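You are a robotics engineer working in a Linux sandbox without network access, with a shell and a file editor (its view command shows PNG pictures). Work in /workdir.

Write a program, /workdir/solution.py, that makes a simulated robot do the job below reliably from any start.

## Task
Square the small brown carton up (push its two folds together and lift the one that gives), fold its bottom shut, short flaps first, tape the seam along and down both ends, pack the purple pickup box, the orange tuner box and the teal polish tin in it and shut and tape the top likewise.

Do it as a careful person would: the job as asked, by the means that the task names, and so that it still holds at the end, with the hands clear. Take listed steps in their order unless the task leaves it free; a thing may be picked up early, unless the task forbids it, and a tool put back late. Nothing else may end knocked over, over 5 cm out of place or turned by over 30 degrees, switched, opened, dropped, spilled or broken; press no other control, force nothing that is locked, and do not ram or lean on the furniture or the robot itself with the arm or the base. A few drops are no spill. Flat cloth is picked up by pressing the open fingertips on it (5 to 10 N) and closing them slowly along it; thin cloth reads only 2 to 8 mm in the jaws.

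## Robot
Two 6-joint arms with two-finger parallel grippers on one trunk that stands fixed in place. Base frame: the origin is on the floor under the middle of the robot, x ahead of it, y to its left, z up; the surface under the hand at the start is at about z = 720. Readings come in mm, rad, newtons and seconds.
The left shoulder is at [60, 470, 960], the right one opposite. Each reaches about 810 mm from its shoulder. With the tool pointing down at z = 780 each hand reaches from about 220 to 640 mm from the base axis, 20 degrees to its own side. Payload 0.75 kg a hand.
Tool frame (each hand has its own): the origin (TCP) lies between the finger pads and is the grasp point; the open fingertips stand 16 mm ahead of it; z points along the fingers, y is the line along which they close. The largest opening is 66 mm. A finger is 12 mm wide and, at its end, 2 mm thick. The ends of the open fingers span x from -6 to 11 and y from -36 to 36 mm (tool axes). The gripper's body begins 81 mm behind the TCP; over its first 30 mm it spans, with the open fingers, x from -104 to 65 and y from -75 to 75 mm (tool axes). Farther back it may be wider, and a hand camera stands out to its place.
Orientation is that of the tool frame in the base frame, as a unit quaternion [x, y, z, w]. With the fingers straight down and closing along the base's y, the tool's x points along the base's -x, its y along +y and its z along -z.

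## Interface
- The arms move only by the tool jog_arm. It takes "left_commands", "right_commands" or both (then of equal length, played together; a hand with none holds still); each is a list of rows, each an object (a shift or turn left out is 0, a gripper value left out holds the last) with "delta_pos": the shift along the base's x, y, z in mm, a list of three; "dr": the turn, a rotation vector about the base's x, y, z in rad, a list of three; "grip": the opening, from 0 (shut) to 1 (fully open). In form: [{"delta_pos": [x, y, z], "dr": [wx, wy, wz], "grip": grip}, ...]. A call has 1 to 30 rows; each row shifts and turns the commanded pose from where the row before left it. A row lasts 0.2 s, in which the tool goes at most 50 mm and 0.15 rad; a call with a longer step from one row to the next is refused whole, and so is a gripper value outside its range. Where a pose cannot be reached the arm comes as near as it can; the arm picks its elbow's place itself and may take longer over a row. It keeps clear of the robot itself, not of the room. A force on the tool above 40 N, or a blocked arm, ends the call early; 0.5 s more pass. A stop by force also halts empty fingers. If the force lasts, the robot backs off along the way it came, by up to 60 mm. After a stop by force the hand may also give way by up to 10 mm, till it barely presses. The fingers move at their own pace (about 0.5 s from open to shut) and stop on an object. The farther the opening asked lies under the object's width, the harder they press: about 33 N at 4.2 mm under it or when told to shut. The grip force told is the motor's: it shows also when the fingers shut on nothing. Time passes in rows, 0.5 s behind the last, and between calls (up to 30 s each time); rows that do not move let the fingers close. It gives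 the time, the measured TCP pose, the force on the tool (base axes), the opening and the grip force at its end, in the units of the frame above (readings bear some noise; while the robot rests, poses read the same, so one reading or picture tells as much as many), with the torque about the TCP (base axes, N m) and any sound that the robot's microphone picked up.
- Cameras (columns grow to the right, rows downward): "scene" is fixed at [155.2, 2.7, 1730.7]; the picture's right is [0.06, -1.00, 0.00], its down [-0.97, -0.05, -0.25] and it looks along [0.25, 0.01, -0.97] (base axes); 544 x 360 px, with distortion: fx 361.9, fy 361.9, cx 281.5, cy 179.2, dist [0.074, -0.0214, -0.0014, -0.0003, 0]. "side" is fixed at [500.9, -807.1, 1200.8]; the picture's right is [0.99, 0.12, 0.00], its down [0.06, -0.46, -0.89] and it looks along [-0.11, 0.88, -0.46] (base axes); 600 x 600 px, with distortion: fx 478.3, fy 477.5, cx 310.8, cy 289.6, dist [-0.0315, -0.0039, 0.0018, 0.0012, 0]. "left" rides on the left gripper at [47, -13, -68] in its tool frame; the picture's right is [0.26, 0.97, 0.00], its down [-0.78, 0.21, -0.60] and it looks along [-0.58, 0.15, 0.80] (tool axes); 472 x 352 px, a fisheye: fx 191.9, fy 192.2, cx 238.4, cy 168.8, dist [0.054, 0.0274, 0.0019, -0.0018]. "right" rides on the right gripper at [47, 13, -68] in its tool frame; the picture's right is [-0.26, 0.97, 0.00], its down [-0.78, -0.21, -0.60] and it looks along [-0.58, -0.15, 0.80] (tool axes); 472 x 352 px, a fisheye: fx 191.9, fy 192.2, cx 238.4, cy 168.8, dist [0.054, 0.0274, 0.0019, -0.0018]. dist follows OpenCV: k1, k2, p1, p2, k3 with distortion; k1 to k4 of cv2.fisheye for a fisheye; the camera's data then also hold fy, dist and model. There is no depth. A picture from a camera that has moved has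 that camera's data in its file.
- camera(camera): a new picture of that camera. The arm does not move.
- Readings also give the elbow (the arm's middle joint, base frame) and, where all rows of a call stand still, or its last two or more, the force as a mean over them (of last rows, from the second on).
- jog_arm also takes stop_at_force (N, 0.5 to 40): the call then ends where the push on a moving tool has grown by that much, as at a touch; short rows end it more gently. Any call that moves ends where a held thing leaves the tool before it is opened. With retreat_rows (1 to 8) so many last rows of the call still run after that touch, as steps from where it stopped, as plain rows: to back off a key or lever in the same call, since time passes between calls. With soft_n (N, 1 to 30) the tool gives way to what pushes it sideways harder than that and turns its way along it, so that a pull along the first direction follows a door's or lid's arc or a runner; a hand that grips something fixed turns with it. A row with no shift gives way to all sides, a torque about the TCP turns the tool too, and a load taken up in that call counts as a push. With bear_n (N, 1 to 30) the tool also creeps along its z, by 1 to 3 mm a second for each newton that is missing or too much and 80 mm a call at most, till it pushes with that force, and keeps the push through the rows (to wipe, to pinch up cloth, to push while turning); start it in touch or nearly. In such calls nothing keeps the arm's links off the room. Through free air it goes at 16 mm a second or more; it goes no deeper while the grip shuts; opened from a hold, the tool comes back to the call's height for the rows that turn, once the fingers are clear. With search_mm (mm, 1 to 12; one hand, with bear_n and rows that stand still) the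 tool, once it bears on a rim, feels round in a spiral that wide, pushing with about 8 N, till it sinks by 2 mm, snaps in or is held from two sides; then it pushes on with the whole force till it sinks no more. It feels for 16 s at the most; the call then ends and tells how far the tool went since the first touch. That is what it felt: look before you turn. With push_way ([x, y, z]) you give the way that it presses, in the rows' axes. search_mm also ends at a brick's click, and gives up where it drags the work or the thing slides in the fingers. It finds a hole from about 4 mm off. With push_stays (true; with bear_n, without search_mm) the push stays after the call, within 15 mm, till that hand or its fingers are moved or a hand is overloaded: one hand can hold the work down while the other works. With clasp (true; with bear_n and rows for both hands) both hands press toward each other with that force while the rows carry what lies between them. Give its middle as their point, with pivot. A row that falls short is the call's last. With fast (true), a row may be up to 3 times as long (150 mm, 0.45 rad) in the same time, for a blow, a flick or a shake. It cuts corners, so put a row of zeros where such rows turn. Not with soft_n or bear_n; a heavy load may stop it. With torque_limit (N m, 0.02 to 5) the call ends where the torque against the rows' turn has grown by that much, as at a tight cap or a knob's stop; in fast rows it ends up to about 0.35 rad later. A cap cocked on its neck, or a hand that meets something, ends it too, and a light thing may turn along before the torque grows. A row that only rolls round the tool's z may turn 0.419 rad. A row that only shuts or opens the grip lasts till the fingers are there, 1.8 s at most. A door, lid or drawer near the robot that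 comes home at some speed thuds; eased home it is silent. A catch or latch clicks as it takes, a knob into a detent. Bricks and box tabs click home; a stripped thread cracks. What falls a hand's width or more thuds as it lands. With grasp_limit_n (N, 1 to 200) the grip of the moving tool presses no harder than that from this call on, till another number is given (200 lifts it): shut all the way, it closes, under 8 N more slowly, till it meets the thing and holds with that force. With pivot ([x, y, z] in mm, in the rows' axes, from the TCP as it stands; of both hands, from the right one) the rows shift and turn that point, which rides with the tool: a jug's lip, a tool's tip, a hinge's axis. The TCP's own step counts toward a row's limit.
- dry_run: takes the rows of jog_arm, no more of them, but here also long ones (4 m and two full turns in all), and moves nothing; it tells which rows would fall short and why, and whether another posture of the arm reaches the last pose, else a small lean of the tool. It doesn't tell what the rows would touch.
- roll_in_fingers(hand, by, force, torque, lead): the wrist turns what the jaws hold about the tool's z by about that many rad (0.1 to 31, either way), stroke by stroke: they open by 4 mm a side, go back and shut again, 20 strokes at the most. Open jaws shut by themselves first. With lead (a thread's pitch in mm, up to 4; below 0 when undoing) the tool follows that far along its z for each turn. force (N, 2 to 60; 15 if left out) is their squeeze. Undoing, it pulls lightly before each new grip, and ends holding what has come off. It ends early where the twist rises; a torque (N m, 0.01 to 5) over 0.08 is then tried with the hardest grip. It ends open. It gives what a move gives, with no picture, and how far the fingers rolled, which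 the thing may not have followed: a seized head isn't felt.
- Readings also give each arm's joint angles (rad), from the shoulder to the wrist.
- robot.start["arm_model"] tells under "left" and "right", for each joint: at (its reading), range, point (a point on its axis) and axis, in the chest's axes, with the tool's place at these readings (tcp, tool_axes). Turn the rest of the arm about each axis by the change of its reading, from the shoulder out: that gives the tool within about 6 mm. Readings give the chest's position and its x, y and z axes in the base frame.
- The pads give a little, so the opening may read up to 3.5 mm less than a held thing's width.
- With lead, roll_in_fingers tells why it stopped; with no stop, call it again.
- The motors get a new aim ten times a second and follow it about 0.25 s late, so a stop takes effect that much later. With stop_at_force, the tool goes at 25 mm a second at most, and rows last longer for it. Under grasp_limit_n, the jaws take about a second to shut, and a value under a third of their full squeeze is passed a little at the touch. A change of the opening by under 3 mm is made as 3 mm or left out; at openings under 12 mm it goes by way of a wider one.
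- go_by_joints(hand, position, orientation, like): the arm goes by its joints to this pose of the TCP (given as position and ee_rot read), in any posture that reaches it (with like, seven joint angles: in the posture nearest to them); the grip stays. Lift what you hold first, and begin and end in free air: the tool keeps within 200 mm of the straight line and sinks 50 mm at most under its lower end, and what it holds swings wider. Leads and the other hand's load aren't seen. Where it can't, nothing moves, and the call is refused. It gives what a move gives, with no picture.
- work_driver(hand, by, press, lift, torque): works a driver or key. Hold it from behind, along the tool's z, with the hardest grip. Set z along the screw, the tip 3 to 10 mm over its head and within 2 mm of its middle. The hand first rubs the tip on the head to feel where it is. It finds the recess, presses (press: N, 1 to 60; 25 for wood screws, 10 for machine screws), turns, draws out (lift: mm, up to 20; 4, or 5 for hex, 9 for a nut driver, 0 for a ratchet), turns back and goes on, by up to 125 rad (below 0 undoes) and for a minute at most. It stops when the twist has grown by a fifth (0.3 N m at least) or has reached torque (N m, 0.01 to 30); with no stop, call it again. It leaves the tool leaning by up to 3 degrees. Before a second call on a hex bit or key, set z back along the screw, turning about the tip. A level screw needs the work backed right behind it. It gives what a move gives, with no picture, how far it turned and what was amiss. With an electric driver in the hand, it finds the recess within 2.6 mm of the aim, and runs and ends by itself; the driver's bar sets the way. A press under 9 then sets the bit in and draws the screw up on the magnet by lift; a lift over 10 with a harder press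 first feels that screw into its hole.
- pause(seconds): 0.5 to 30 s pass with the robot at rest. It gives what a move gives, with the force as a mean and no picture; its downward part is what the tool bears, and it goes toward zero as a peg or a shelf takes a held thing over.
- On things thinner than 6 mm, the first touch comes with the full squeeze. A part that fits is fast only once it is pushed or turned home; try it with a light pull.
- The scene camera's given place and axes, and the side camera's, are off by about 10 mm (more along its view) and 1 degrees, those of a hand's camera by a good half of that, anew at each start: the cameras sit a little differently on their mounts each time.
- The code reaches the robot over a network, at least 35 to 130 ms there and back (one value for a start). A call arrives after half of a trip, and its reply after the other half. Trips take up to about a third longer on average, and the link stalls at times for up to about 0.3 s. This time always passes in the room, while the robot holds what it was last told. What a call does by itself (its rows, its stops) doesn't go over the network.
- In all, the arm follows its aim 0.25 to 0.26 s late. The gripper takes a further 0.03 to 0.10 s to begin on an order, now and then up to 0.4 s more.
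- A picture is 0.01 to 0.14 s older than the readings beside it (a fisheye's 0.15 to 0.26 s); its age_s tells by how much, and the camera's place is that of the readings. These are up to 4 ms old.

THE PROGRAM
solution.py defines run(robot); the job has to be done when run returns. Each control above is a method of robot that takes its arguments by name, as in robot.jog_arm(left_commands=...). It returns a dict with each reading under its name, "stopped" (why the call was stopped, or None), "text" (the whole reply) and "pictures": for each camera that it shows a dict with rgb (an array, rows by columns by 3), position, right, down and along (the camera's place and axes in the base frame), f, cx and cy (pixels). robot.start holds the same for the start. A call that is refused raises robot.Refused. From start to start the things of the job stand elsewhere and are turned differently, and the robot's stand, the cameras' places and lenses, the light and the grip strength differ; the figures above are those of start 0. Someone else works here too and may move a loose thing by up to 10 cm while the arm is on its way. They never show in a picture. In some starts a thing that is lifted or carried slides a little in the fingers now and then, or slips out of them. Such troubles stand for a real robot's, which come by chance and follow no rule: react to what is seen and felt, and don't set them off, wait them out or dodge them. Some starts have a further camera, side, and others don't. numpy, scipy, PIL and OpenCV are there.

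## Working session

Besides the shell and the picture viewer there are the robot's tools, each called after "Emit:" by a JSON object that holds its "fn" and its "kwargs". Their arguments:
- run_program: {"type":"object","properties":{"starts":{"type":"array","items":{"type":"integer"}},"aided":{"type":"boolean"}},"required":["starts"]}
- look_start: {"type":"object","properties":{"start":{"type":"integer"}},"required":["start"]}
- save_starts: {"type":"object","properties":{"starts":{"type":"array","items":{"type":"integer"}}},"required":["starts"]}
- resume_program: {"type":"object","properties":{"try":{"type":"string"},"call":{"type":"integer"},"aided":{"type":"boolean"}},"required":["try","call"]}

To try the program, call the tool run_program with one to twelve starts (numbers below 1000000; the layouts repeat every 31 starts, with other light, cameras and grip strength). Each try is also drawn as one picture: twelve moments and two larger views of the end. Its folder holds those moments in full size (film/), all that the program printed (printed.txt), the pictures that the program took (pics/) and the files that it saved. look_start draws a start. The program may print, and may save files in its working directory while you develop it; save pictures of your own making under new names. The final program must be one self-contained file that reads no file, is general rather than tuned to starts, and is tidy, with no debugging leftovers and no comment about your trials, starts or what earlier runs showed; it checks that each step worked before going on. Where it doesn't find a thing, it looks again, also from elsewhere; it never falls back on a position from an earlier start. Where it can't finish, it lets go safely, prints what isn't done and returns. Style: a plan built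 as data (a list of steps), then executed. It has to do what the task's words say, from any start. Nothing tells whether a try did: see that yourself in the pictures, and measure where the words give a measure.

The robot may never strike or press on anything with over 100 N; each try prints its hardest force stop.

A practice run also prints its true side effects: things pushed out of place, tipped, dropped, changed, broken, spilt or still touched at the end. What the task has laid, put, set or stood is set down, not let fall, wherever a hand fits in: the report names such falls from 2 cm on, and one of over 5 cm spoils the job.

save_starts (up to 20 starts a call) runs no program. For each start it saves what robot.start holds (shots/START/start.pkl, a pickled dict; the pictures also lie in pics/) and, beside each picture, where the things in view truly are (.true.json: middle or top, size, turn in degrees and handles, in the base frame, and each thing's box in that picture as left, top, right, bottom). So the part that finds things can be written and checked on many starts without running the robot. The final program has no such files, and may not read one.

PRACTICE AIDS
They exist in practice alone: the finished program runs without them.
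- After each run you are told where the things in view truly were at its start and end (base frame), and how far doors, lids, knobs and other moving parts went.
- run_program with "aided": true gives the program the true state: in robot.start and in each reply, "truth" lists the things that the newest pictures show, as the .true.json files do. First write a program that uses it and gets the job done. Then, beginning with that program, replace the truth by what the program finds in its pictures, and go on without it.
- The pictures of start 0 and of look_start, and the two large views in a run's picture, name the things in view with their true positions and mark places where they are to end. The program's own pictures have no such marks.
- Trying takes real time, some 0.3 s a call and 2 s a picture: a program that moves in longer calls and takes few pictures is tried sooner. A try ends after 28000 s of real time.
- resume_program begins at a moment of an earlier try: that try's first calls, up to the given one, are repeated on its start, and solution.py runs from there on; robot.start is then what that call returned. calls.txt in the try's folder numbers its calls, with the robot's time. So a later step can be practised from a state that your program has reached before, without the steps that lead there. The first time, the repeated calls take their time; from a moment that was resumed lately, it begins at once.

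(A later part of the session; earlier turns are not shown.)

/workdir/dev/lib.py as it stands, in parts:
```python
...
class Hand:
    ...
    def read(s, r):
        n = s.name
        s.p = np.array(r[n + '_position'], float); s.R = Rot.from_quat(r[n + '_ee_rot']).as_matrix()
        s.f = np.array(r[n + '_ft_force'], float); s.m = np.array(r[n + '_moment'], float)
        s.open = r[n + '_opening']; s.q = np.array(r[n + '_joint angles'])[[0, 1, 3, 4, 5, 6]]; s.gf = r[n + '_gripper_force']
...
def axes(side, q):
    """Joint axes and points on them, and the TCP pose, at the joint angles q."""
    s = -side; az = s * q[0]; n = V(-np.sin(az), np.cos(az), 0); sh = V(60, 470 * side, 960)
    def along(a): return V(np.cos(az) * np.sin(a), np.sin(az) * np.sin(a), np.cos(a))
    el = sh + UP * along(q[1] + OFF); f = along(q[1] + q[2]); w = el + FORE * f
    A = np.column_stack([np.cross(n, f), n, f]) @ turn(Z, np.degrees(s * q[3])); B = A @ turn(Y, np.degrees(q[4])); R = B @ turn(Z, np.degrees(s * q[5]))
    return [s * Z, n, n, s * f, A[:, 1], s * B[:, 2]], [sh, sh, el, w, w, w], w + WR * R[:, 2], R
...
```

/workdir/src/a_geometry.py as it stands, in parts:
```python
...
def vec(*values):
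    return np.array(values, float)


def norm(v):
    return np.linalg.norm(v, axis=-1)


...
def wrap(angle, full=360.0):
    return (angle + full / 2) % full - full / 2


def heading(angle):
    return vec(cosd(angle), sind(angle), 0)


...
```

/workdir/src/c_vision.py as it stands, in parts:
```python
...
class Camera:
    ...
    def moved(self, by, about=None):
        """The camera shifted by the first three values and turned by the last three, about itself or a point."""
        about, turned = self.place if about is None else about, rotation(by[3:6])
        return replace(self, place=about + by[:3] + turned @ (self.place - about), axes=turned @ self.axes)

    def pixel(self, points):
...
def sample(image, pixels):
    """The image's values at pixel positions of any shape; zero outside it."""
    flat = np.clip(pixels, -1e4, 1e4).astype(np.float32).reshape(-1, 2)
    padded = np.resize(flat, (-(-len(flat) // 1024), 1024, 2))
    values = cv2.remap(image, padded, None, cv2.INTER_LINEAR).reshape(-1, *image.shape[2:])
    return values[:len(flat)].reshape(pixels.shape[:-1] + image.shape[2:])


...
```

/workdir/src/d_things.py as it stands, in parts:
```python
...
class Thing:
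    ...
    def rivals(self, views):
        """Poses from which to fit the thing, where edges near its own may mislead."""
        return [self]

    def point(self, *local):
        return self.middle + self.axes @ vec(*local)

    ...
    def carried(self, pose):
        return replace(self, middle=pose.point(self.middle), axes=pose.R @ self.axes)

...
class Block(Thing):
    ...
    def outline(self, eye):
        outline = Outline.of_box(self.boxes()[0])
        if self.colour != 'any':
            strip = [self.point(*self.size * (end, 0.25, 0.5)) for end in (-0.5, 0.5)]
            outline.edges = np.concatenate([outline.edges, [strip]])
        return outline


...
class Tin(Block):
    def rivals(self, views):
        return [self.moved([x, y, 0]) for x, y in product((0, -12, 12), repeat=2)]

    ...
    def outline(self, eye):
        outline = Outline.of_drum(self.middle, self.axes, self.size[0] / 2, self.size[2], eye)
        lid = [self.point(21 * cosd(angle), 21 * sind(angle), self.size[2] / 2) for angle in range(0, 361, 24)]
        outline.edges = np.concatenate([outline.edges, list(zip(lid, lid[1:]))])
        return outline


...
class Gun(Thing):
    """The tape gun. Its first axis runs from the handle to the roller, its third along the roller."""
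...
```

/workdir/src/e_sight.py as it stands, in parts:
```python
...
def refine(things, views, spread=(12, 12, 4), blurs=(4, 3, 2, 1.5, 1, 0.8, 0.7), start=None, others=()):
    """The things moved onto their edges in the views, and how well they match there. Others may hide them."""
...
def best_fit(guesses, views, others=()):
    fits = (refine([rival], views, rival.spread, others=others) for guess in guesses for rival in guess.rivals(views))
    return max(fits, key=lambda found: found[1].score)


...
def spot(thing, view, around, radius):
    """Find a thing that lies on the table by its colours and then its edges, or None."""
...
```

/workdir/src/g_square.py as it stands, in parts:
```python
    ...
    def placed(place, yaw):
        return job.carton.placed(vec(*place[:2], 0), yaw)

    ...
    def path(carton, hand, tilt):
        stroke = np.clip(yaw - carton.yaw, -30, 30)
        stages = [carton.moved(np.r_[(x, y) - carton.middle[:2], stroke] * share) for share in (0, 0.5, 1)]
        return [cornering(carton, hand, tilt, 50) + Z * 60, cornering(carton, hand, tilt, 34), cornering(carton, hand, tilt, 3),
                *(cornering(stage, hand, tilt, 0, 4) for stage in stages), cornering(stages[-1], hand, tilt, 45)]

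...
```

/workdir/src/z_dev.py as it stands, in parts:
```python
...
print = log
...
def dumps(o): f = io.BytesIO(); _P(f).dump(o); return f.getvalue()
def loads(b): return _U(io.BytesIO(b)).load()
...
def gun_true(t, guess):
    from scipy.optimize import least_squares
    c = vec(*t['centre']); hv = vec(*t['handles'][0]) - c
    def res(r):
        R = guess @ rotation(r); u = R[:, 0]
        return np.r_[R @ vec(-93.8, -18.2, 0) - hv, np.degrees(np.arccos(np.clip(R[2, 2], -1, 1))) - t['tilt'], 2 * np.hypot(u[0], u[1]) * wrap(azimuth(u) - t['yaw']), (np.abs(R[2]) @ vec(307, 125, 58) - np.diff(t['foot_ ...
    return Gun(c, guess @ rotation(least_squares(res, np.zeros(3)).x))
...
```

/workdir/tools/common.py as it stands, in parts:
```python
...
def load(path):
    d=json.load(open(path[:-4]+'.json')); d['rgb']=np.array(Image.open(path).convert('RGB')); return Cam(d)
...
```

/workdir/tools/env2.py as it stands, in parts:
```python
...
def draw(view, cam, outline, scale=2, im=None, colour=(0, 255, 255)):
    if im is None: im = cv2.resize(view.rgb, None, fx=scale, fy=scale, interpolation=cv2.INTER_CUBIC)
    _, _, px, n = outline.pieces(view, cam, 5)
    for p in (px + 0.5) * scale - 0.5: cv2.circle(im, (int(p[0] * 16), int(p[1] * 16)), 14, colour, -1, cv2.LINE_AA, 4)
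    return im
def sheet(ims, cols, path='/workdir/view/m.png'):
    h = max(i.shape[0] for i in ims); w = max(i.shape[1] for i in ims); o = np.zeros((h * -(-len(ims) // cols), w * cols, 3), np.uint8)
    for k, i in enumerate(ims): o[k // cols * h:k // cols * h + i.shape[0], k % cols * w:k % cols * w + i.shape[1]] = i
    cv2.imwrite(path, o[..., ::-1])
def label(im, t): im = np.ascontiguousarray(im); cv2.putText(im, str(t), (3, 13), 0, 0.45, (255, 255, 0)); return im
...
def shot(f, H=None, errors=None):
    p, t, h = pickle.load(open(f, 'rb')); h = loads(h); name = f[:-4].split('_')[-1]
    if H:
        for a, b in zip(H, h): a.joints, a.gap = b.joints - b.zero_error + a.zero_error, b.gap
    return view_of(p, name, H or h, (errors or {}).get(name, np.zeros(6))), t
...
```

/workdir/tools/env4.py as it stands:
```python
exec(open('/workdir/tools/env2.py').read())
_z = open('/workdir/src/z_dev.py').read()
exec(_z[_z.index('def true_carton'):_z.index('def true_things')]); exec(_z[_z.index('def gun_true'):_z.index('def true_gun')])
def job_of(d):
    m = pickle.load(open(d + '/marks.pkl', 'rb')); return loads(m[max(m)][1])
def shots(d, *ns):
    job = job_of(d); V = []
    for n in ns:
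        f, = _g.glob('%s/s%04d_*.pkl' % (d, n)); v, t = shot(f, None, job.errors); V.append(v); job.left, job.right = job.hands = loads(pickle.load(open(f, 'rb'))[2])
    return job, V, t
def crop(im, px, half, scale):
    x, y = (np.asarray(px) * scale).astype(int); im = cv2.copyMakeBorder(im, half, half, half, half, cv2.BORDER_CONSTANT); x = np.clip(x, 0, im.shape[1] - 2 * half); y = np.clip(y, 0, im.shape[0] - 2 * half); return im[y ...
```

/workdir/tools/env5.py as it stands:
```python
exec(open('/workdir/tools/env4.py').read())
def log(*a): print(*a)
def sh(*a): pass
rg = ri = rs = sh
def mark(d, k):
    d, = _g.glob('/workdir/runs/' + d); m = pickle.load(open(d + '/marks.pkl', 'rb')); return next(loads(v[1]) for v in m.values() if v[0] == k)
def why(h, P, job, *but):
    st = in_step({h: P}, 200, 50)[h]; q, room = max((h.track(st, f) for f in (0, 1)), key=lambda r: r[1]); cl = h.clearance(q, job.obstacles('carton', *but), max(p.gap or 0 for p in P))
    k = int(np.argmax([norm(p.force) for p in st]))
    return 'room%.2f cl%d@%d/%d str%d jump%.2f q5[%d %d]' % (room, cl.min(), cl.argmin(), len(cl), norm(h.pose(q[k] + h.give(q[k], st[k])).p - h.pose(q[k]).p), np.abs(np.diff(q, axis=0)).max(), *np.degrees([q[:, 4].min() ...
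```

View /workdir/view/m.png

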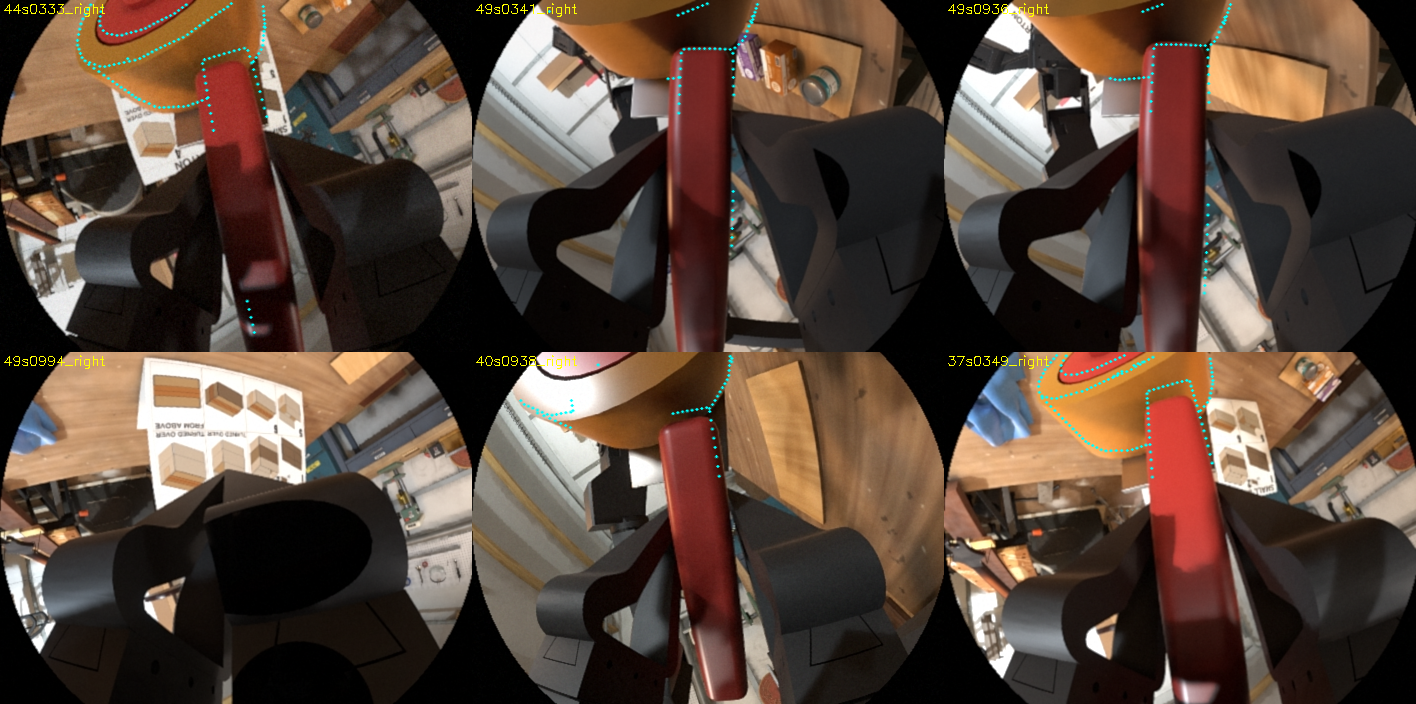

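```bash
cd /workdir && cat src/c_vision.py; sed -n 1,85p src/e_sight.py; sed -n 124,150p src/e_sight.py
```

```text
# ---------------------------------------------------------------------------------------------------------------------
# Vision: cameras, and the fit of outline models to the edges in their pictures
# ---------------------------------------------------------------------------------------------------------------------
@dataclass
class Camera:
    place: np.ndarray
    axes: np.ndarray
    focal: np.ndarray
    centre: np.ndarray
    dist: np.ndarray
    fisheye: bool

    @classmethod
    def of(cls, picture):
        u, _, vt = np.linalg.svd(np.column_stack([picture['right'], picture['down'], picture['along']]))
        return cls(vec(*picture['position']), u @ vt, vec(picture['f'], picture.get('fy', picture['f'])),
                   vec(picture['cx'], picture['cy']), vec(*picture.get('dist', [0] * 5)),
                   picture.get('model') == 'fisheye')

    def moved(self, by, about=None):
        """The camera shifted by the first three values and turned by the last three, about itself or a point."""
        about, turned = self.place if about is None else about, rotation(by[3:6])
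        return replace(self, place=about + by[:3] + turned @ (self.place - about), axes=turned @ self.axes)

    def pixel(self, points):
        q, k = (points - self.place) @ self.axes, self.dist
        if self.fisheye:
            r = norm(q[..., :2]) + 1e-9
            t = np.arctan2(r, q[..., 2])
            d = q[..., :2] * (t * np.polyval([*k[3::-1], 1], np.minimum(t * t, 3)) / r)[..., None]
        else:
            d = q[..., :2] / np.maximum(q[..., 2:], 1e-3)
            x, y = d[..., 0], d[..., 1]
            r2 = np.minimum(x * x + y * y, 2)
            skew = np.stack([2 * k[2] * x * y + k[3] * (r2 + 2 * x * x), k[2] * (r2 + 2 * y * y) + 2 * k[3] * x * y], -1)
            d = d * np.polyval([k[4], k[1], k[0], 1], r2)[..., None] + skew
        return d * self.focal + self.centre

    def ray(self, pixels):
        want = (np.asarray(pixels, float) - self.centre) / self.focal
        d = want.copy()
        for _ in range(25):
            r = norm(d)[..., None] + 1e-9
            q = np.concatenate([d * np.sin(r) / r, np.cos(r)] if self.fisheye else [d, np.ones_like(r)], -1)
            way = unit(q) @ self.axes.T
            d = d + 0.6 * (want - (self.pixel(self.place + way * 100) - self.centre) / self.focal)
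        return way

    def on_level(self, pixels, z):
        way = self.ray(pixels)
        return self.place + way * ((z - self.place[2]) / way[..., 2])[..., None]


def sample(image, pixels):
    """The image's values at pixel positions of any shape; zero outside it."""
    flat = np.clip(pixels, -1e4, 1e4).astype(np.float32).reshape(-1, 2)
    padded = np.resize(flat, (-(-len(flat) // 1024), 1024, 2))
    values = cv2.remap(image, padded, None, cv2.INTER_LINEAR).reshape(-1, *image.shape[2:])
    return values[:len(flat)].reshape(pixels.shape[:-1] + image.shape[2:])


def above(value, level, softness):
    return np.clip((value - level) / softness + 0.5, 0, 1)


class View:
    """A picture with its camera, and which of its pixels are not taken up by the robot."""

    def __init__(self, picture):
        self.given = self.camera = Camera.of(picture)
        self.rgb, self.hand, self.told = picture['rgb'], None, None
        red, green, blue = np.log(cv2.GaussianBlur(self.rgb.astype(np.float32), (0, 0), 0.7) + 6).transpose(2, 0, 1)
        self.tone, self.redness, self.yellowness = (red + green + blue) / 3, red - green, green - blue
        self.marks = np.dstack([self.tone, 2.0 * self.yellowness - 2.4 * self.redness, 0.5 * (red - blue)])
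        self.usable = np.zeros(self.tone.shape, np.float32)
        self.usable[3:-3, 3:-3] = 1
        if self.camera.fisheye:
            rows, columns = np.indices(self.tone.shape)
            self.usable *= np.hypot(columns - self.camera.centre[0], rows - self.camera.centre[1]) < 226

    def leave_out(self, points, margin=3):
        """Ignore the pixels covered by the convex body with these corners."""
        pairs = (points[:, None] + points[None]).reshape(-1, 3) / 2
        ahead = pairs[unit(pairs - self.camera.place) @ self.camera.axes[:, 2] > 0.15]
        if len(ahead):
            hull = cv2.convexHull(np.round(self.camera.pixel(ahead)).astype(np.int32))
            cv2.fillPoly(self.usable, [hull], 0)
            cv2.polylines(self.usable, [hull], True, 0, 2 * margin + 1)

    @cached_property
    def colours(self):
        """How much each pixel is of each named colour, from 0 to 1, judged against the table's own colour."""
        x, y = np.meshgrid(np.arange(220, 590, 8.0), np.arange(-600, 380, 8.0))
        pixels = self.camera.pixel(np.dstack([x, y, np.full_like(x, TABLE)]))
        planes = np.dstack([self.tone, self.redness, self.yellowness])
        seen = sample(planes, pixels)[sample(self.usable, pixels) > 0.99]
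        tone, redness, yellowness = np.median(seen if len(seen) > 50 else planes[self.usable > 0], axis=0)
        r, y = (self.redness - redness) / (redness + yellowness), (self.yellowness - yellowness) / (redness + yellowness)
        hue = np.degrees(np.arctan2(self.yellowness, self.redness) - np.arctan2(yellowness, redness))
        maps = {'card': above(hue, 3.8, 4) * above(r + y, -0.45, 0.2) * above(-hue, -25, 5),
                'purple': above(-y, 0.65, 0.3) * above(r, -0.45, 0.2),
                'orange': above(r + y, 0.55, 0.4) * above(y, 0.2, 0.2),
                'red': above(r, 0.55, 0.3) * above(-y, -0.3, 0.3),
                'white': above(-r - y, 0.35, 0.2) * above(self.tone - tone, 0.4, 0.2),
                'grey': above(-r - y, 0.25, 0.3)}
        maps['any'] = np.max(list(maps.values()), axis=0)
        weakest = np.log(self.rgb.min(2) + 6.0)
        maps['pale'] = above(weakest - cv2.GaussianBlur(weakest, (0, 0), 4), 0.08, 0.16)
        return {name: share.astype(np.float32) for name, share in maps.items()}

    def edge_strength(self, pixels, normals, offsets):
        """How much like an edge the picture is, from 0 to 1, at the offsets across each piece of outline."""
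        along = normals[..., ::-1] * (1, -1)
        grid = pixels[:, None] + normals[:, None] * offsets[:, None]
        change = sum(sample(self.marks, grid + (along * a + normals * 0.8)[:, None])
                     - sample(self.marks, grid + (along * a - normals * 0.8)[:, None]) for a in (-3, -1, 1, 3)) / 4
        size = norm(change)
        crest = (size >= np.roll(size, 1, 1)) & (size >= np.roll(size, -1, 1))
        crest[:, 0] = crest[:, -1] = False
        return crest * size ** 2 / (size ** 2 + 0.07 ** 2) * (sample(self.usable, grid) > 0.99)


@dataclass
class Outline:
    """Straight edges that may show in a picture, and the parallelograms that may hide them."""
    edges: np.ndarray
    faces: np.ndarray

    def __add__(self, other):
        return Outline(np.concatenate([self.edges, other.edges]), np.concatenate([self.faces, other.faces]))

    @classmethod
    def of_box(cls, box):
        corners = box.corners()
        return cls(corners[BOX_EDGES], corners[BOX_FACES])

    @classmethod
    def of_rounded(cls, box, eye):
        """A box with rounded edges, which shows only its silhouette; the other edges shrink to nothing."""
        outline, local = cls.of_box(box), (eye - box.middle) @ box.axes
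        for k, (i, j) in enumerate(BOX_EDGES):
            facing = (local * CORNERS[i] > box.size / 2)[CORNERS[i] == CORNERS[j]]
            if facing.sum() != 1:
                outline.edges[k, 1] = outline.edges[k, 0]
        return outline

    @classmethod
    def of_faces(cls, faces):
        faces = np.array(faces)
        return cls(np.stack([faces, np.roll(faces, -1, 1)], 2).reshape(-1, 2, 3), faces)

    @classmethod
    def of_drum(cls, middle, axes, radius, length, eye):
        """A cylinder along the third of the axes, as seen from the eye."""
        local = (eye - middle) @ axes
        graze = np.degrees(np.arccos(min(1, radius / (norm(local[:2]) + 1e-9))))
        angles = azimuth(local) + np.r_[np.arange(0, 360, 22.5), graze, -graze]
        ring = np.column_stack([cosd(angles), sind(angles)]) @ axes[:, :2].T * radius
        low, high = middle + ring - axes[:, 2] * length / 2, middle + ring + axes[:, 2] * length / 2
        i, j = np.arange(16), np.arange(1, 17) % 16
        edges = [np.stack(pair, 1) for pair in ((low[i], low[j]), (high[i], high[j]), (low[16:], high[16:]))]
        caps = [rim[k:16:4] for rim in (low, high) for k in range(4)]
        return cls(np.concatenate(edges), np.concatenate([np.stack([low[i], low[j], high[j], high[i]], 1), caps]))

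    def points(self, which, share):
        return self.edges[which, 0] + (self.edges[which, 1] - self.edges[which, 0]) * share[:, None]

    def hides(self, eye, points):
        origin, a, b = self.faces[:, 0], self.faces[:, 1] - self.faces[:, 0], self.faces[:, 3] - self.faces[:, 0]
        normal, way = np.cross(a, b), points - eye
        reach = ((origin - eye) * normal).sum(1) / (way @ normal.T + 1e-9)
        hit = eye + way[:, None] * reach[..., None] - origin
        area = (normal ** 2).sum(1)
        u, v = (hit * np.cross(b, normal)).sum(2) / area, (hit * np.cross(normal, a)).sum(2) / area
        ahead = (reach > 0) & ((1 - reach) * norm(way)[:, None] > 4)
        return (ahead & (u > 0) & (u < 1) & (v > 0) & (v < 1)).any(1)

    def pieces(self, view, camera, step=7, everywhere=False):
        """The pieces of the edges that show: their edge, their place along it, their pixel and their normal."""
        ends = camera.pixel(self.edges)
        counts = np.clip(np.round(norm(ends[:, 1] - ends[:, 0]) / step), 1, 40).astype(int)
        which = np.repeat(np.arange(len(counts)), counts)
        share = np.concatenate([(np.arange(n) + 0.5) / n for n in counts])
        points = self.points(which, share)
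        pixels = camera.pixel(points)
        along = camera.pixel(self.points(which, share + 0.01)) - pixels
        shown = ((sample(view.usable, pixels) > 0.99) | everywhere) & ~self.hides(camera.place, points)
        shown &= norm(along) * 100 / counts[which] > 1.5
        return which[shown], share[shown], pixels[shown], unit(along[shown, ::-1] * (1, -1))


@dataclass
class Fit:
    values: np.ndarray
    match: float
    count: int
    doubt: np.ndarray
    score: float


def fit(model, guess, spread, blurs=(4, 3, 2, 1.5, 1, 0.8, 0.7), start=None):
    """Move the model's values, known to within the spread, till its outlines lie on edges.

    The model gives a list of (view, camera, outline) for any values. The blurs, in pixels, narrow round by round."""
    guess, spread = np.array(guess, float), np.array(spread, float)
    values, free = np.array(guess if start is None else start, float), np.flatnonzero(spread)
    for blur in blurs:
        nudged = [model(values + np.eye(len(values))[i] * spread[i] * 0.01) for i in free]
        offsets = np.linspace(-1, 1, 4 * int(2.5 * blur + 1) + 1) * int(2.5 * blur + 1)
        normal, pull, found = np.eye(len(free)), (guess - values)[free] / spread[free], [np.zeros(0)]
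        for k, (view, camera, outline) in enumerate(model(values)):
            which, share, pixels, normals = outline.pieces(view, camera)
            if not len(which):
                continue
            likely = view.edge_strength(pixels, normals, offsets) * np.exp(-0.5 * (offsets / blur) ** 2)
            total = likely.sum(1)
            miss = likely @ offsets / (total + 1e-9)
            slope = np.array([((m[k][1].pixel(m[k][2].points(which, share)) - pixels) * normals).sum(1) * 100
                              for m in nudged]).T
            weight = total / (total + 0.25) / (blur ** 2 + 0.5)
            normal, pull = normal + slope.T @ (slope * weight[:, None]), pull + slope.T @ (weight * miss)
            found.append(np.minimum(total, 1))
        values[free] += np.linalg.solve(normal, pull) * spread[free]
    found, doubt = np.concatenate(found), np.zeros(len(values))
    doubt[free] = np.sqrt(np.diag(np.linalg.inv(normal))) * spread[free]
    score = np.log((found + 0.15) / 0.4).sum() - 0.5 * (((values - guess)[free] / spread[free]) ** 2).sum()
    return Fit(values, found.sum() / max(len(found), 1), len(found), doubt, score)


def slab(a, b, length, width):
    """The distance from a rectangle in a thing's top, below zero inside it."""
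    return lambda u, v: np.maximum(np.abs(u - a) - length / 2, np.abs(v - b) - width / 2)


def disc(a, b, radius):
    return lambda u, v: np.hypot(u - a, v - b) - radius


def locate(view, paint, z, around, radius, yaws, cell=3.0):
    """For each yaw: how well and where, at the height z, the patches of colour stand out from what is round them."""
    reach = np.arange(-70, 71) * cell
    u, v = np.meshgrid(reach, reach)
    half = int(max(np.hypot(u, v)[shape(u, v) < 15].max() for _, shape in paint) / cell) + 1
    u, v = np.meshgrid(*[np.arange(-half, half + 1) * cell] * 2)
    x, y = np.meshgrid(*[np.arange(-int(radius / cell) - half, int(radius / cell) + half + 1) * cell] * 2)
    pixels = view.camera.pixel(at_height(around, z) + x[..., None] * X + y[..., None] * Y)
    maps = {name: (sample(view.colours[name], pixels) - 0.15) * sample(view.usable, pixels) for name, _ in paint}
    peaks = []
    for yaw in yaws:
        score = 0
        for name, shape in paint:
            d = shape(u * cosd(yaw) + v * sind(yaw), v * cosd(yaw) - u * sind(yaw))
            inside, ring = d < 0, (d > 2) & (d < 15)
            kernel = (inside / inside.sum() - ring / ring.sum()) / len(paint)
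            score = score + cv2.matchTemplate(maps[name], kernel.astype(np.float32), cv2.TM_CCORR)
        row, column = np.unravel_index(score.argmax(), score.shape)
        peaks.append((score[row, column], yaw, at_height(around, z) + vec(x[0, column + half], y[row + half, 0], 0)))
    return peaks


# ---------------------------------------------------------------------------------------------------------------------
# Looking: pictures, finding things in them, and the calibration of cameras and joints
# ---------------------------------------------------------------------------------------------------------------------
def mounted(view, zero_error, mount_error):
    """Where a hand's camera truly was, given the errors of the joints' zeros and of its mount."""
    told, true = view.hand.pose(view.told), view.hand.pose(view.told + zero_error)
    camera = view.given.moved(np.r_[told.R @ mount_error[:3], told.R @ mount_error[3:]])
    return camera.moved(np.r_[true.p - told.p, turn_between(told.R, true.R)], told.p)


def view_of(picture, name, hands, error):
    view = View(picture)
    view.name, view.hand = name, next((hand for hand in hands if hand.name == name), None)
    if view.hand:
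        view.told = view.hand.joints - view.hand.zero_error
        view.camera = mounted(view, view.hand.zero_error, view.hand.mount_error)
    else:
        view.camera = view.given.moved(error)
    for hand in hands:
        elbow, wrist, tcp, forearm, _, tool = hand.links(hand.joints)
        parts = gripper_parts(hand.gap, hand.side)
        for part in parts[:3] if hand is view.hand else parts:
            view.leave_out(tcp + part @ tool.T, 7 if hand is view.hand else 2)
        if hand is not view.hand:
            cube = CORNERS @ forearm.T * 36
            for a, b in ((hand.shoulder, elbow), (elbow, wrist), (wrist, tcp - tool[:, 2] * 150)):
                view.leave_out(np.concatenate([a + cube, b + cube]), 2)
    return view


def refine(things, views, spread=(12, 12, 4), blurs=(4, 3, 2, 1.5, 1, 0.8, 0.7), start=None, others=()):
    """The things moved onto their edges in the views, and how well they match there. Others may hide them."""
    count = len(spread) * len(things)
    screens = [box.corners()[BOX_FACES] for other in others for box in other.boxes()]

    def moved(values):
        return [thing.moved(by) for thing, by in zip(things, values[:count].reshape(len(things), -1))]

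    def model(values):
        shown, result = moved(values), []
        for view, by in zip(views, values[count:].reshape(-1, 6)):
            outline = outline_of(shown, view.camera.place)
            result.append((view, view.camera.moved(by), Outline(outline.edges, np.concatenate([outline.faces, *screens]))))
        return result

    wobbles = [vec(2, 2, 2, 0.4, 0.4, 0.4) * bool(view.hand and len(views) > 1) for view in views]
    spreads = np.concatenate([np.tile(spread, len(things)), *wobbles])
    result = fit(model, np.zeros(len(spreads)), spreads, blurs, None if start is None else np.r_[start, np.zeros(6 * len(views))])
    return moved(result.values), result


def best_fit(guesses, views, others=()):
    fits = (refine([rival], views, rival.spread, others=others) for guess in guesses for rival in guess.rivals(views))
    return max(fits, key=lambda found: found[1].score)


def sweep(thing, views, radius, yaws, count=4):
    """The few places near a thing's own that lay its outline best on edges in views from afar, with their scores."""
    dx, dy = np.meshgrid(*[np.arange(-radius, radius + 1, 3.0)] * 2)
    scores = np.zeros((len(yaws), *dx.shape))
    for view in views:
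        slopes = [cv2.Sobel(view.marks, -1, *order, scale=0.2) for order in ((1, 0), (0, 1))]
        layers = []
        for angle in np.arange(0, 180, 22.5):
            size = norm(slopes[0] * cosd(angle) + slopes[1] * sind(angle)).astype(np.float32)
            size = size ** 2 / (size ** 2 + 0.07 ** 2)
            layers.append((cv2.GaussianBlur(size, (0, 0), 0.8) - cv2.GaussianBlur(size, (0, 0), 5)) * view.usable)
        for score, yaw in zip(scores, yaws):
            outline = thing.moved([0, 0, yaw]).outline(view.camera.place)
            which, share, pixels, normals = outline.pieces(view, view.camera, 9, everywhere=True)
            points = outline.points(which, share)
            steps = [(view.camera.pixel(points + way * 40) - view.camera.pixel(points - way * 40)) / 80 for way in (X, Y)]
            for pixel, normal, a, b in zip(pixels, normals, *steps):
                layer = layers[round(azimuth(normal) / 22.5) % 8]
                score += sample(layer, pixel + dx[..., None] * a + dy[..., None] * b)
    found = []
    for _ in range(count):
        k, row, column = np.unravel_index(scores.argmax(), scores.shape)
        found.append((scores[k, row, column], thing.moved([dx[row, column], dy[row, column], yaws[k]])))
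        scores[max(k - 2, 0):k + 3, max(row - 3, 0):row + 4, max(column - 3, 0):column + 4] = -np.inf
    return found


def spot(thing, view, around, radius):
    """Find a thing that lies on the table by its colours and then its edges, or None."""
    top = TABLE + 8 if isinstance(thing, Carton) else thing.middle[2] + thing.size[2] / 2 * (not isinstance(thing, Tin))
    plain = len(thing.paint()) == 1
    yaws = [0] if isinstance(thing, Tin) else range(0, 180 if plain else 360, 4 if plain else 6)
    peaks = locate(view, thing.paint(), top, around, radius, yaws, 4.0 if plain and len(yaws) > 1 else 2.5)
    peaks, fits = sorted(peaks, key=lambda peak: -peak[0]), []
    for k, (score, yaw, place) in enumerate(peaks):
        if score < max(0.25, 0.8 * peaks[0][0]) or len(fits) > 3 or any(abs(wrap(yaw - peak[1])) < 20 for peak in peaks[:k]):
            continue
        guess = thing.placed(place, yaw)
        if isinstance(thing, Carton):
            guess = max(guess, guess.moved([0, 0, 180]), key=lambda carton: slot_depth(carton, view))
        (found,), result = best_fit([guess], [view])
        if result.match > 0.3 and (not isinstance(thing, Gun) or found.red_handle([view]) > 3):
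            fits.append((score + result.match / 3, found))
    return max(fits, key=lambda found: found[0])[1] if fits else None


def find_leaflet(view):
    """A leaning wall that stands for the leaflet, set on the edge of its white face that is nearest to the robot."""
    white = cv2.morphologyEx((view.colours['white'] * view.usable > 0.7).astype(np.uint8), cv2.MORPH_CLOSE, np.ones((5, 5)))
    _, labels, stats, _ = cv2.connectedComponentsWithStats(white)
    points = view.camera.on_level(np.argwhere(labels > 0)[:, ::-1], TABLE)
    inside = (points[:, 0] > 480) & (points[:, 0] < 1100) & (np.abs(points[:, 1]) < 650)
    parts = labels[labels > 0]
    if inside.sum() < 300:
```

```bash
cd /workdir && for s in 41 46 47; do echo "## $s"; grep -E "look gun|gauge|gun has" runs/082_start$s/log.txt | cut -c1-130 | head -12; done; ls runs/082_start47/s00[45]* runs/082_start46/s028[0-4]* runs/082_start41/s034[5-9]* | xargs -n1 basename | paste -sd' '
```

```text
## 41
54  gauge [-5.6 7.7 0] c[0 0 0] b[-2 1 0] p[-1 1 0] o[0 0 0] t[-2 -1 0] g[-4 -2 4]
58  look gun m0.57 n103 err [1 -3 1]
82  look gun m0.47 n340 err [0 8 1]
344  look gun m0.41 n337 err [0 8 1]
348  look gun m0.26 n108 err [0 3 4]
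348 tape the bottom: the gun has moved
364  look gun m0.45 n337 err [0 8 1]
368  look gun m0.25 n109 err [0 3 4]
368 tape the bottom: the gun has moved
384  look gun m0.43 n337 err [0 8 1]
388  look gun m0.27 n109 err [0 3 3]
388 tape the bottom: the gun has moved
## 46
54  gauge [-1.3 0 0] c[0 0 -1] b[4 -2 -1] p[2 -2 -2] o[4 -2 -2] t[4 -1 0] g[-7 2 0]
279  look gun m0.68 n344 err [-7 2 0]
283  look gun m0.27 n109 err [-6 -1 3]
283 tape the bottom: the gun has moved
299  look gun m0.68 n344 err [-7 2 0]
303  look gun m0.26 n112 err [-6 0 3]
303 tape the bottom: the gun has moved
319  look gun m0.68 n344 err [-7 2 0]
323  look gun m0.27 n109 err [-6 0 2]
323 tape the bottom: the gun has moved
## 47
54  gauge [-6.6 4.8 0] c[0 0 0] b[2 0 0] p[2 0 -1] o[2 0 -1] t[2 -1 0] g[-5 4 0]
58  look gun m0.26 n92 err [-4 0 3]
58 square the carton up: the gun has moved
72  look gun m0.28 n90 err [-5 1 3]
72 square the carton up: the gun has moved
86  look gun m0.24 n92 err [-4 1 3]
86 square the carton up: the gun has moved
s0348_right.pkl s0283_right.pkl s0041_right.pkl s0045_right.pkl s0047_scene.pkl s0048_side.pkl s0049_scene.pkl s0050_side.pkl s0052_scene.pkl s0053_side.pkl s0054_right.pkl s0058_right.pkl
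```

```bash
cd /workdir && cat > tools/t_gun3.py <<'E'
exec(open('/workdir/tools/env5.py').read())
ims = []
for D, n in (('082_start41', 348), ('082_start46', 283), ('082_start47', 58), ('082_start44', 0), ('082_start49', 0), ('082_start40', 0)):
    job = mark(D, 1)
    if not n: L = open('/workdir/runs/%s/log.txt' % D).read().split('\n'); k = next(i for i, l in enumerate(L) if ' grasped' in l); n = int([l for l in L[:k] if 'look gun' in l][-1].split()[0]); print(D, [l for l in L[:k] if 'look gun' in l][-1])
    v, t = shot('/workdir/runs/%s/s%04d_right.pkl' % (D, n), None, job.errors)
    T = t['red tape gun']; g = job.things['gun'].placed(vec(*T['centre']) + job.shift0, T['yaw'])
    ims.append(label(draw(v, v.camera, g.outline(v.camera.place), 1), D[-2:]))
sheet(ims[:6], 3)
E
python3 tools/t_gun3.py; grep -h "look gun.* err" runs/082_*/log.txt | grep -v roller | awk '{n=substr($5,2); if (n+0<150) print $4}' | sort | paste -sd' '
```

```text
082_start44 276  look gun m0.65 n97 err [3 -3 1]
082_start49 267  look gun m0.70 n100 err [0 -1 1]
082_start40 348  look gun m0.54 n101 err [-7 0 1]
m0.24 m0.25 m0.26 m0.26 m0.26 m0.27 m0.27 m0.27 m0.28 m0.36 m0.44 m0.46 m0.54 m0.54 m0.56 m0.57 m0.58 m0.59 m0.60 m0.61 m0.61 m0.62 m0.62 m0.62 m0.63 m0.65 m0.65 m0.65 m0.65 m0.66 m0.66 m0.67 m0.67 m0.69 m0.70 m0.70 m0.71
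```

View /workdir/view/m.png

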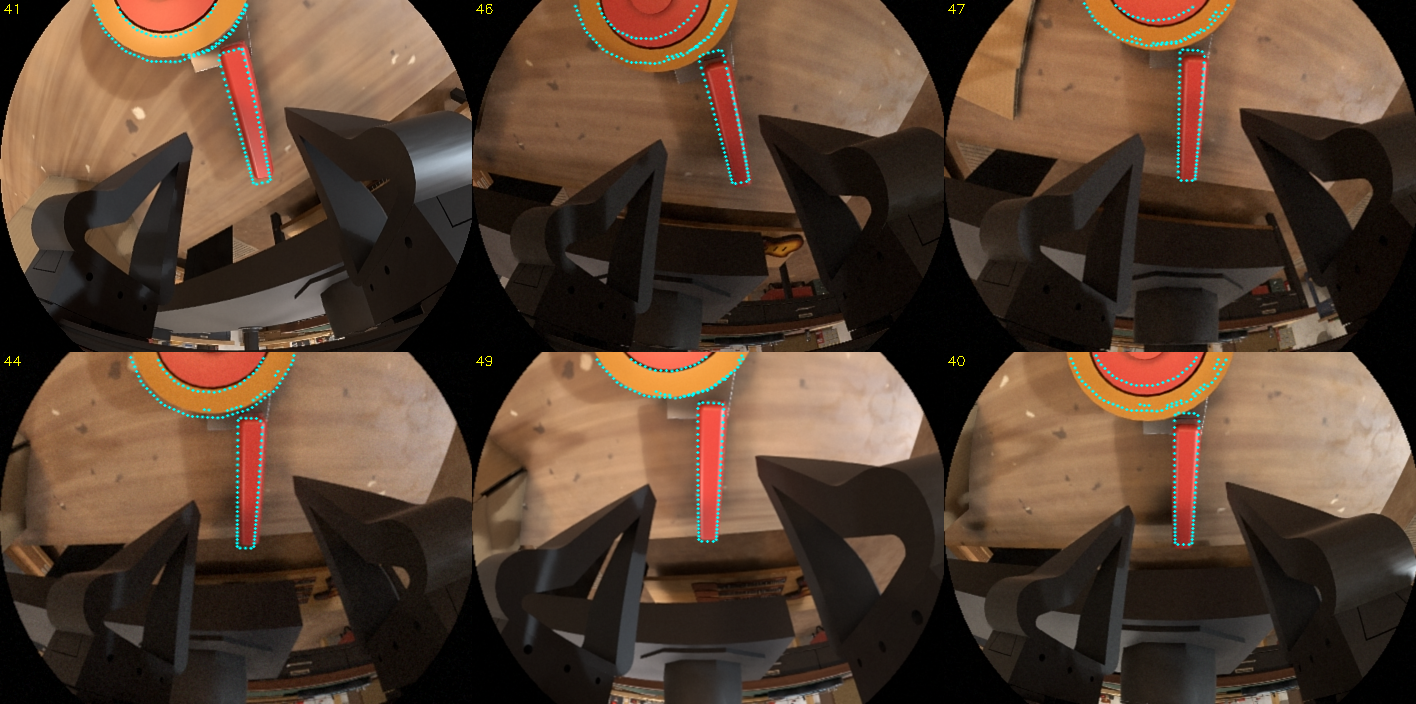

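```bash
cd /workdir && cat > tools/t_gun3.py <<'E'
exec(open('/workdir/tools/env5.py').read())
ims = []
for D, n in (('082_start41', 348), ('082_start47', 58), ('082_start49', 267)):
    job = mark(D, 1)
    v, t = shot('/workdir/runs/%s/s%04d_right.pkl' % (D, n), None, job.errors)
    T = t['red tape gun']; g = job.things['gun'].placed(vec(*T['centre']) + job.shift0, T['yaw'])
    for guess in g.rivals([v]) + [g]:
        (f,), r = refine([guess], [v], guess.spread); print(D, round(wrap(guess.yaw - g.yaw)), '->', (f.middle - g.middle).round(), round(wrap(f.yaw - g.yaw), 1), round(r.match, 2), round(r.score))
    (f,), r = best_fit([g], [v]); print('camera in gun', ((v.camera.place - g.middle) @ g.axes).round(), 'spread', g.spread)
    ims.append(label(crop(draw(v, v.camera, f.outline(v.camera.place), 2.6), v.camera.pixel(g.point(-50, -18, 15)), 260, 2.6), D[-2:]))
sheet(ims[:6], 3)
E
python3 tools/t_gun3.py
```

```text
082_start41 2 -> [ 2. -3.  0.] 1.7 0.59 48
082_start41 6 -> [ 1. -5.  0.] 5.1 0.42 6
082_start41 -2 -> [ 2. -2.  0.] 0.6 0.56 41
082_start41 0 -> [ 2. -3.  0.] 1.2 0.54 39
camera in gun [ -9. -25. 162.] spread (10, 10, 3)
082_start47 0 -> [-3. -4.  0.] 0.2 0.51 31
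082_start47 4 -> [-2. -4.  0.] 1.3 0.32 -8
082_start47 -4 -> [-4.  1.  0.] -6.1 0.27 -14
082_start47 0 -> [-3. -4.  0.] 0.2 0.51 31
camera in gun [ -9.  -6. 170.] spread (10, 10, 3)
082_start49 0 -> [ 0. -1.  0.] 0.5 0.7 64
082_start49 4 -> [ 0. -1.  0.] 0.6 0.67 61
082_start49 -4 -> [-0.  3.  0.] -4.8 0.45 11
082_start49 0 -> [ 0. -1.  0.] 0.5 0.7 64
camera in gun [-11. -18. 158.] spread (10, 10, 3)
```

View /workdir/view/m.png

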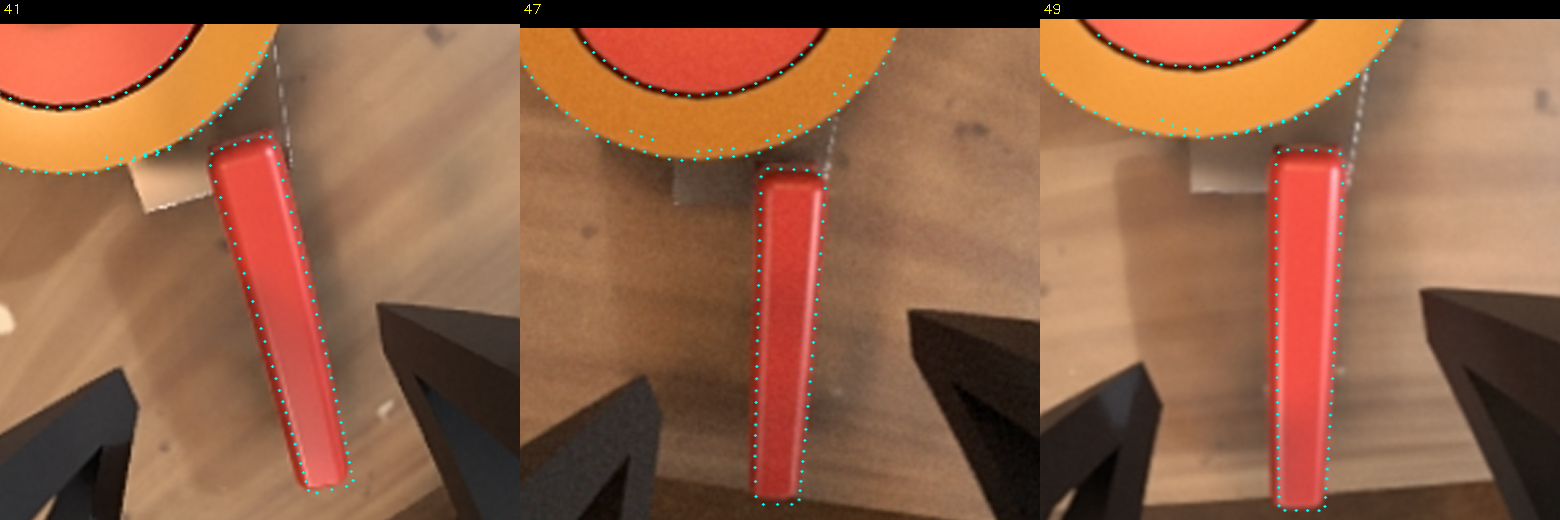

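```bash
cd /workdir && cat > tools/t_gun4.py <<'E'
exec(open('/workdir/tools/env5.py').read())
rng = np.random.default_rng(0); S = []
for d in sorted(_g.glob('/workdir/runs/08[02]_*')):
    D = d.split('/')[-1]; L = open(d + '/log.txt').read().split('\n')
    ns = [int(l.split()[0]) for l in L if 'look gun' in l and 'roller' not in l and int(l.split()[4][1:]) < 150][:2]
    for n in ns:
        job = mark(D, 1); f = d + '/s%04d_right.pkl' % n
        if not os.path.exists(f): continue
        v, t = shot(f, None, job.errors); T = t['red tape gun']; S.append((D, v, job.things['gun'].placed(vec(*T['centre']) + job.shift0, T['yaw'])))
print(len(S))
offs = [np.r_[heading(a)[:2] * r, y] for a, r, y in ((0, 10, 0), (90, 10, 3), (180, 10, -3), (270, 10, 0), (45, 15, 5), (225, 15, -5))]
for name, blurs in (('now', (4, 3, 2, 1.5, 1, .8, .7)), ('8', (8, 6, 4, 3, 2, 1.5, 1, .8, .7)), ('12', (12, 9, 6, 4, 3, 2, 1.5, 1, .8, .7))):
    bad = []; ms = []
    for D, v, g in S:
        (ref,), r0 = refine([g], [v], g.spread, (6, 4, 3, 2, 1.5, 1, .8, .7))
        for o in offs:
            (f,), r = max((refine([x], [v], x.spread, blurs) for x in g.moved(o).rivals([v])), key=lambda f: f[1].score); ms.append(r.match)
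            if norm(f.point(*Gun.GRIP) - ref.point(*Gun.GRIP)) > 2.5 or abs(wrap(f.yaw - ref.yaw)) > 2: bad.append(D[-2:])
    print(name, len(bad), '/', len(ms), 'match', np.percentile(ms, (0, 5, 50)).round(2).tolist(), sorted(set(bad)))
E
python3 tools/t_gun4.py; grep -n "refine(\|best_fit(" src/*.py
```

```text
23
now 118 / 138 match [0.15, 0.17, 0.28] ['35', '37', '39', '40', '41', '42', '44', '45', '46', '47', '49', '52']
8 97 / 138 match [0.15, 0.18, 0.3] ['35', '37', '39', '40', '41', '42', '44', '45', '46', '47', '49', '52']
12 92 / 138 match [0.16, 0.18, 0.31] ['35', '37', '39', '40', '41', '42', '44', '45', '46', '47', '49', '52']
src/e_sight.py:33:def refine(things, views, spread=(12, 12, 4), blurs=(4, 3, 2, 1.5, 1, 0.8, 0.7), start=None, others=()):
src/e_sight.py:54:def best_fit(guesses, views, others=()):
src/e_sight.py:55:    fits = (refine([rival], views, rival.spread, others=others) for guess in guesses for rival in guess.rivals(views))
src/e_sight.py:137:        (found,), result = best_fit([guess], [view])
src/e_sight.py:216:        others, _ = refine(others, views, blurs=(6, 5, 4, 3, 2, 1.5))
src/f_job.py:117:        (found,), result = best_fit(guesses, views, others)
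```

```bash
cd /workdir && python3 - <<'E'
s = open('/workdir/tools/t_gun4.py').read(); s = s[:s.index("for name, blurs")] + '''
bad = []; t0 = time.time(); E = []
for D, v, g in S:
    (ref,), r0 = refine([g], [v], g.spread, (6, 4, 3, 2, 1.5, 1, .8, .7)); o = offs[rng.integers(6)]
    f = spot(g.moved(o), v, g.moved(o).middle, 40)
    E.append('%s:%s' % (D[-2:], 'None' if f is None else '%s%.0f/%.2f' % ((f.middle - g.middle)[:2].round().astype(int), wrap(f.yaw - g.yaw), refine([f], [v], g.spread, (1, .8, .7))[1].match)))
print(*E, time.time() - t0)
'''
open('/workdir/tools/t_gun4.py', 'w').write(s)
E
python3 tools/t_gun4.py
```

```text
23
35:[-3  0]-1/0.65 35:[-4  1]-1/0.62 37:[ 1 -3]2/0.62 37:[2 0]-0/0.68 39:[ 2 -1]3/0.45 39:[ 2 -1]-0/0.60 40:[-7  0]0/0.58 40:[-7  0]-1/0.57 41:[ 1 -3]1/0.61 41:[ 2 -3]2/0.58 42:[-1 -5]1/0.63 42:[-2 -4]-0/0.62 44:[ 3 -3]1/0.66 44:[ 2 -4]2/0.66 45:[-4 -3]1/0.60 46:[-6 -5]0/0.59 46:[-6 -5]-1/0.58 47:[-3 -4]0/0.63 47:[-3 -4]0/0.60 49:[ 0 -1]1/0.66 49:[ 0 -1]1/0.70 52:[5 4]0/0.52 52:[4 5]0/0.55 9.157772541046143
```

```bash
cd /workdir && cat > tools/t_gun5.py <<'E'
exec(open('/workdir/tools/env5.py').read())
S = []
for d in sorted(_g.glob('/workdir/runs/0[78][0-9]_*')):
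    if not os.path.exists(d + '/marks.pkl') or d.split('/')[-1] < '078': continue
    for f in sorted(_g.glob(d + '/s*_right.pkl')):
        p, t, blob = pickle.load(open(f, 'rb'))
        try: h = loads(blob)[1]
        except Exception: continue
        if not (h.held and h.holds == 'gun' and 15 < h.gap < 30): continue
        try: job = mark(d.split('/')[-1], 5)
        except Exception: continue
        v, t = shot(f, None, job.errors); est = h.held.carried(h.at)
        g = gun_true(t['red tape gun'], est.axes); g = replace(g, middle=g.middle + job.shift0); S.append((d[-11:-8] + d[-2:] + ':' + f[-14:-10], v.rgb, v.camera, est, g, h.at, h.gap))
open('/workdir/tools/closeups.pkl', 'wb').write(dumps(S)); print(len(S))
ims = []
for name, rgb, cam, est, g, at, gap in S:
    a, b = np.meshgrid(np.arange(-30, 30, 0.4), np.arange(-15, -150, -0.4))
    P = g.middle + np.dstack([b, a - 18, np.full_like(a, 13)]) @ g.axes.T
    ims.append(label(np.ascontiguousarray(sample(rgb, cam.pixel(P))), name))
sheet(ims[:20], 10)
E
python3 tools/t_gun5.py
```

```text
Traceback (most recent call last):
  File "/workdir/tools/t_gun5.py", line 14, in <module>
    open('/workdir/tools/closeups.pkl', 'wb').write(dumps(S)); print(len(S))
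                                                    ^^^^^
NameError: name 'dumps' is not defined
```

View /workdir/view/m.png

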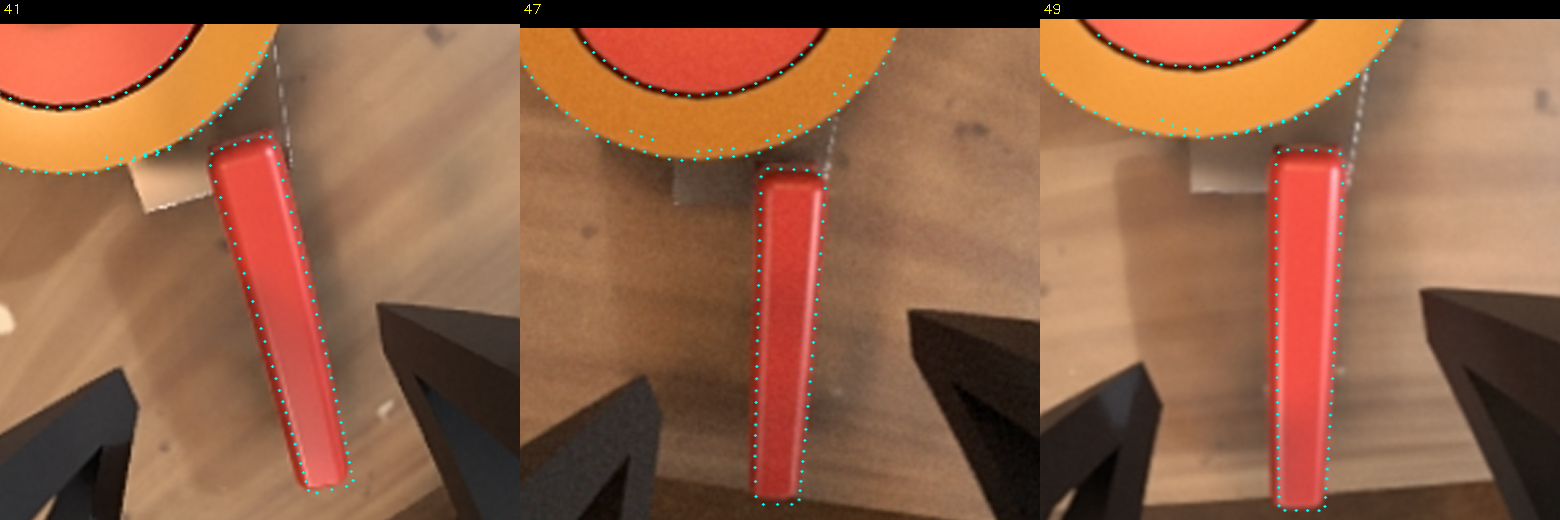

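```bash
cd /workdir && sed -i "s#^open('/workdir/tools/closeups.pkl'.*#print(len(S))#" tools/t_gun5.py && python3 tools/t_gun5.py
```

```text
12
```

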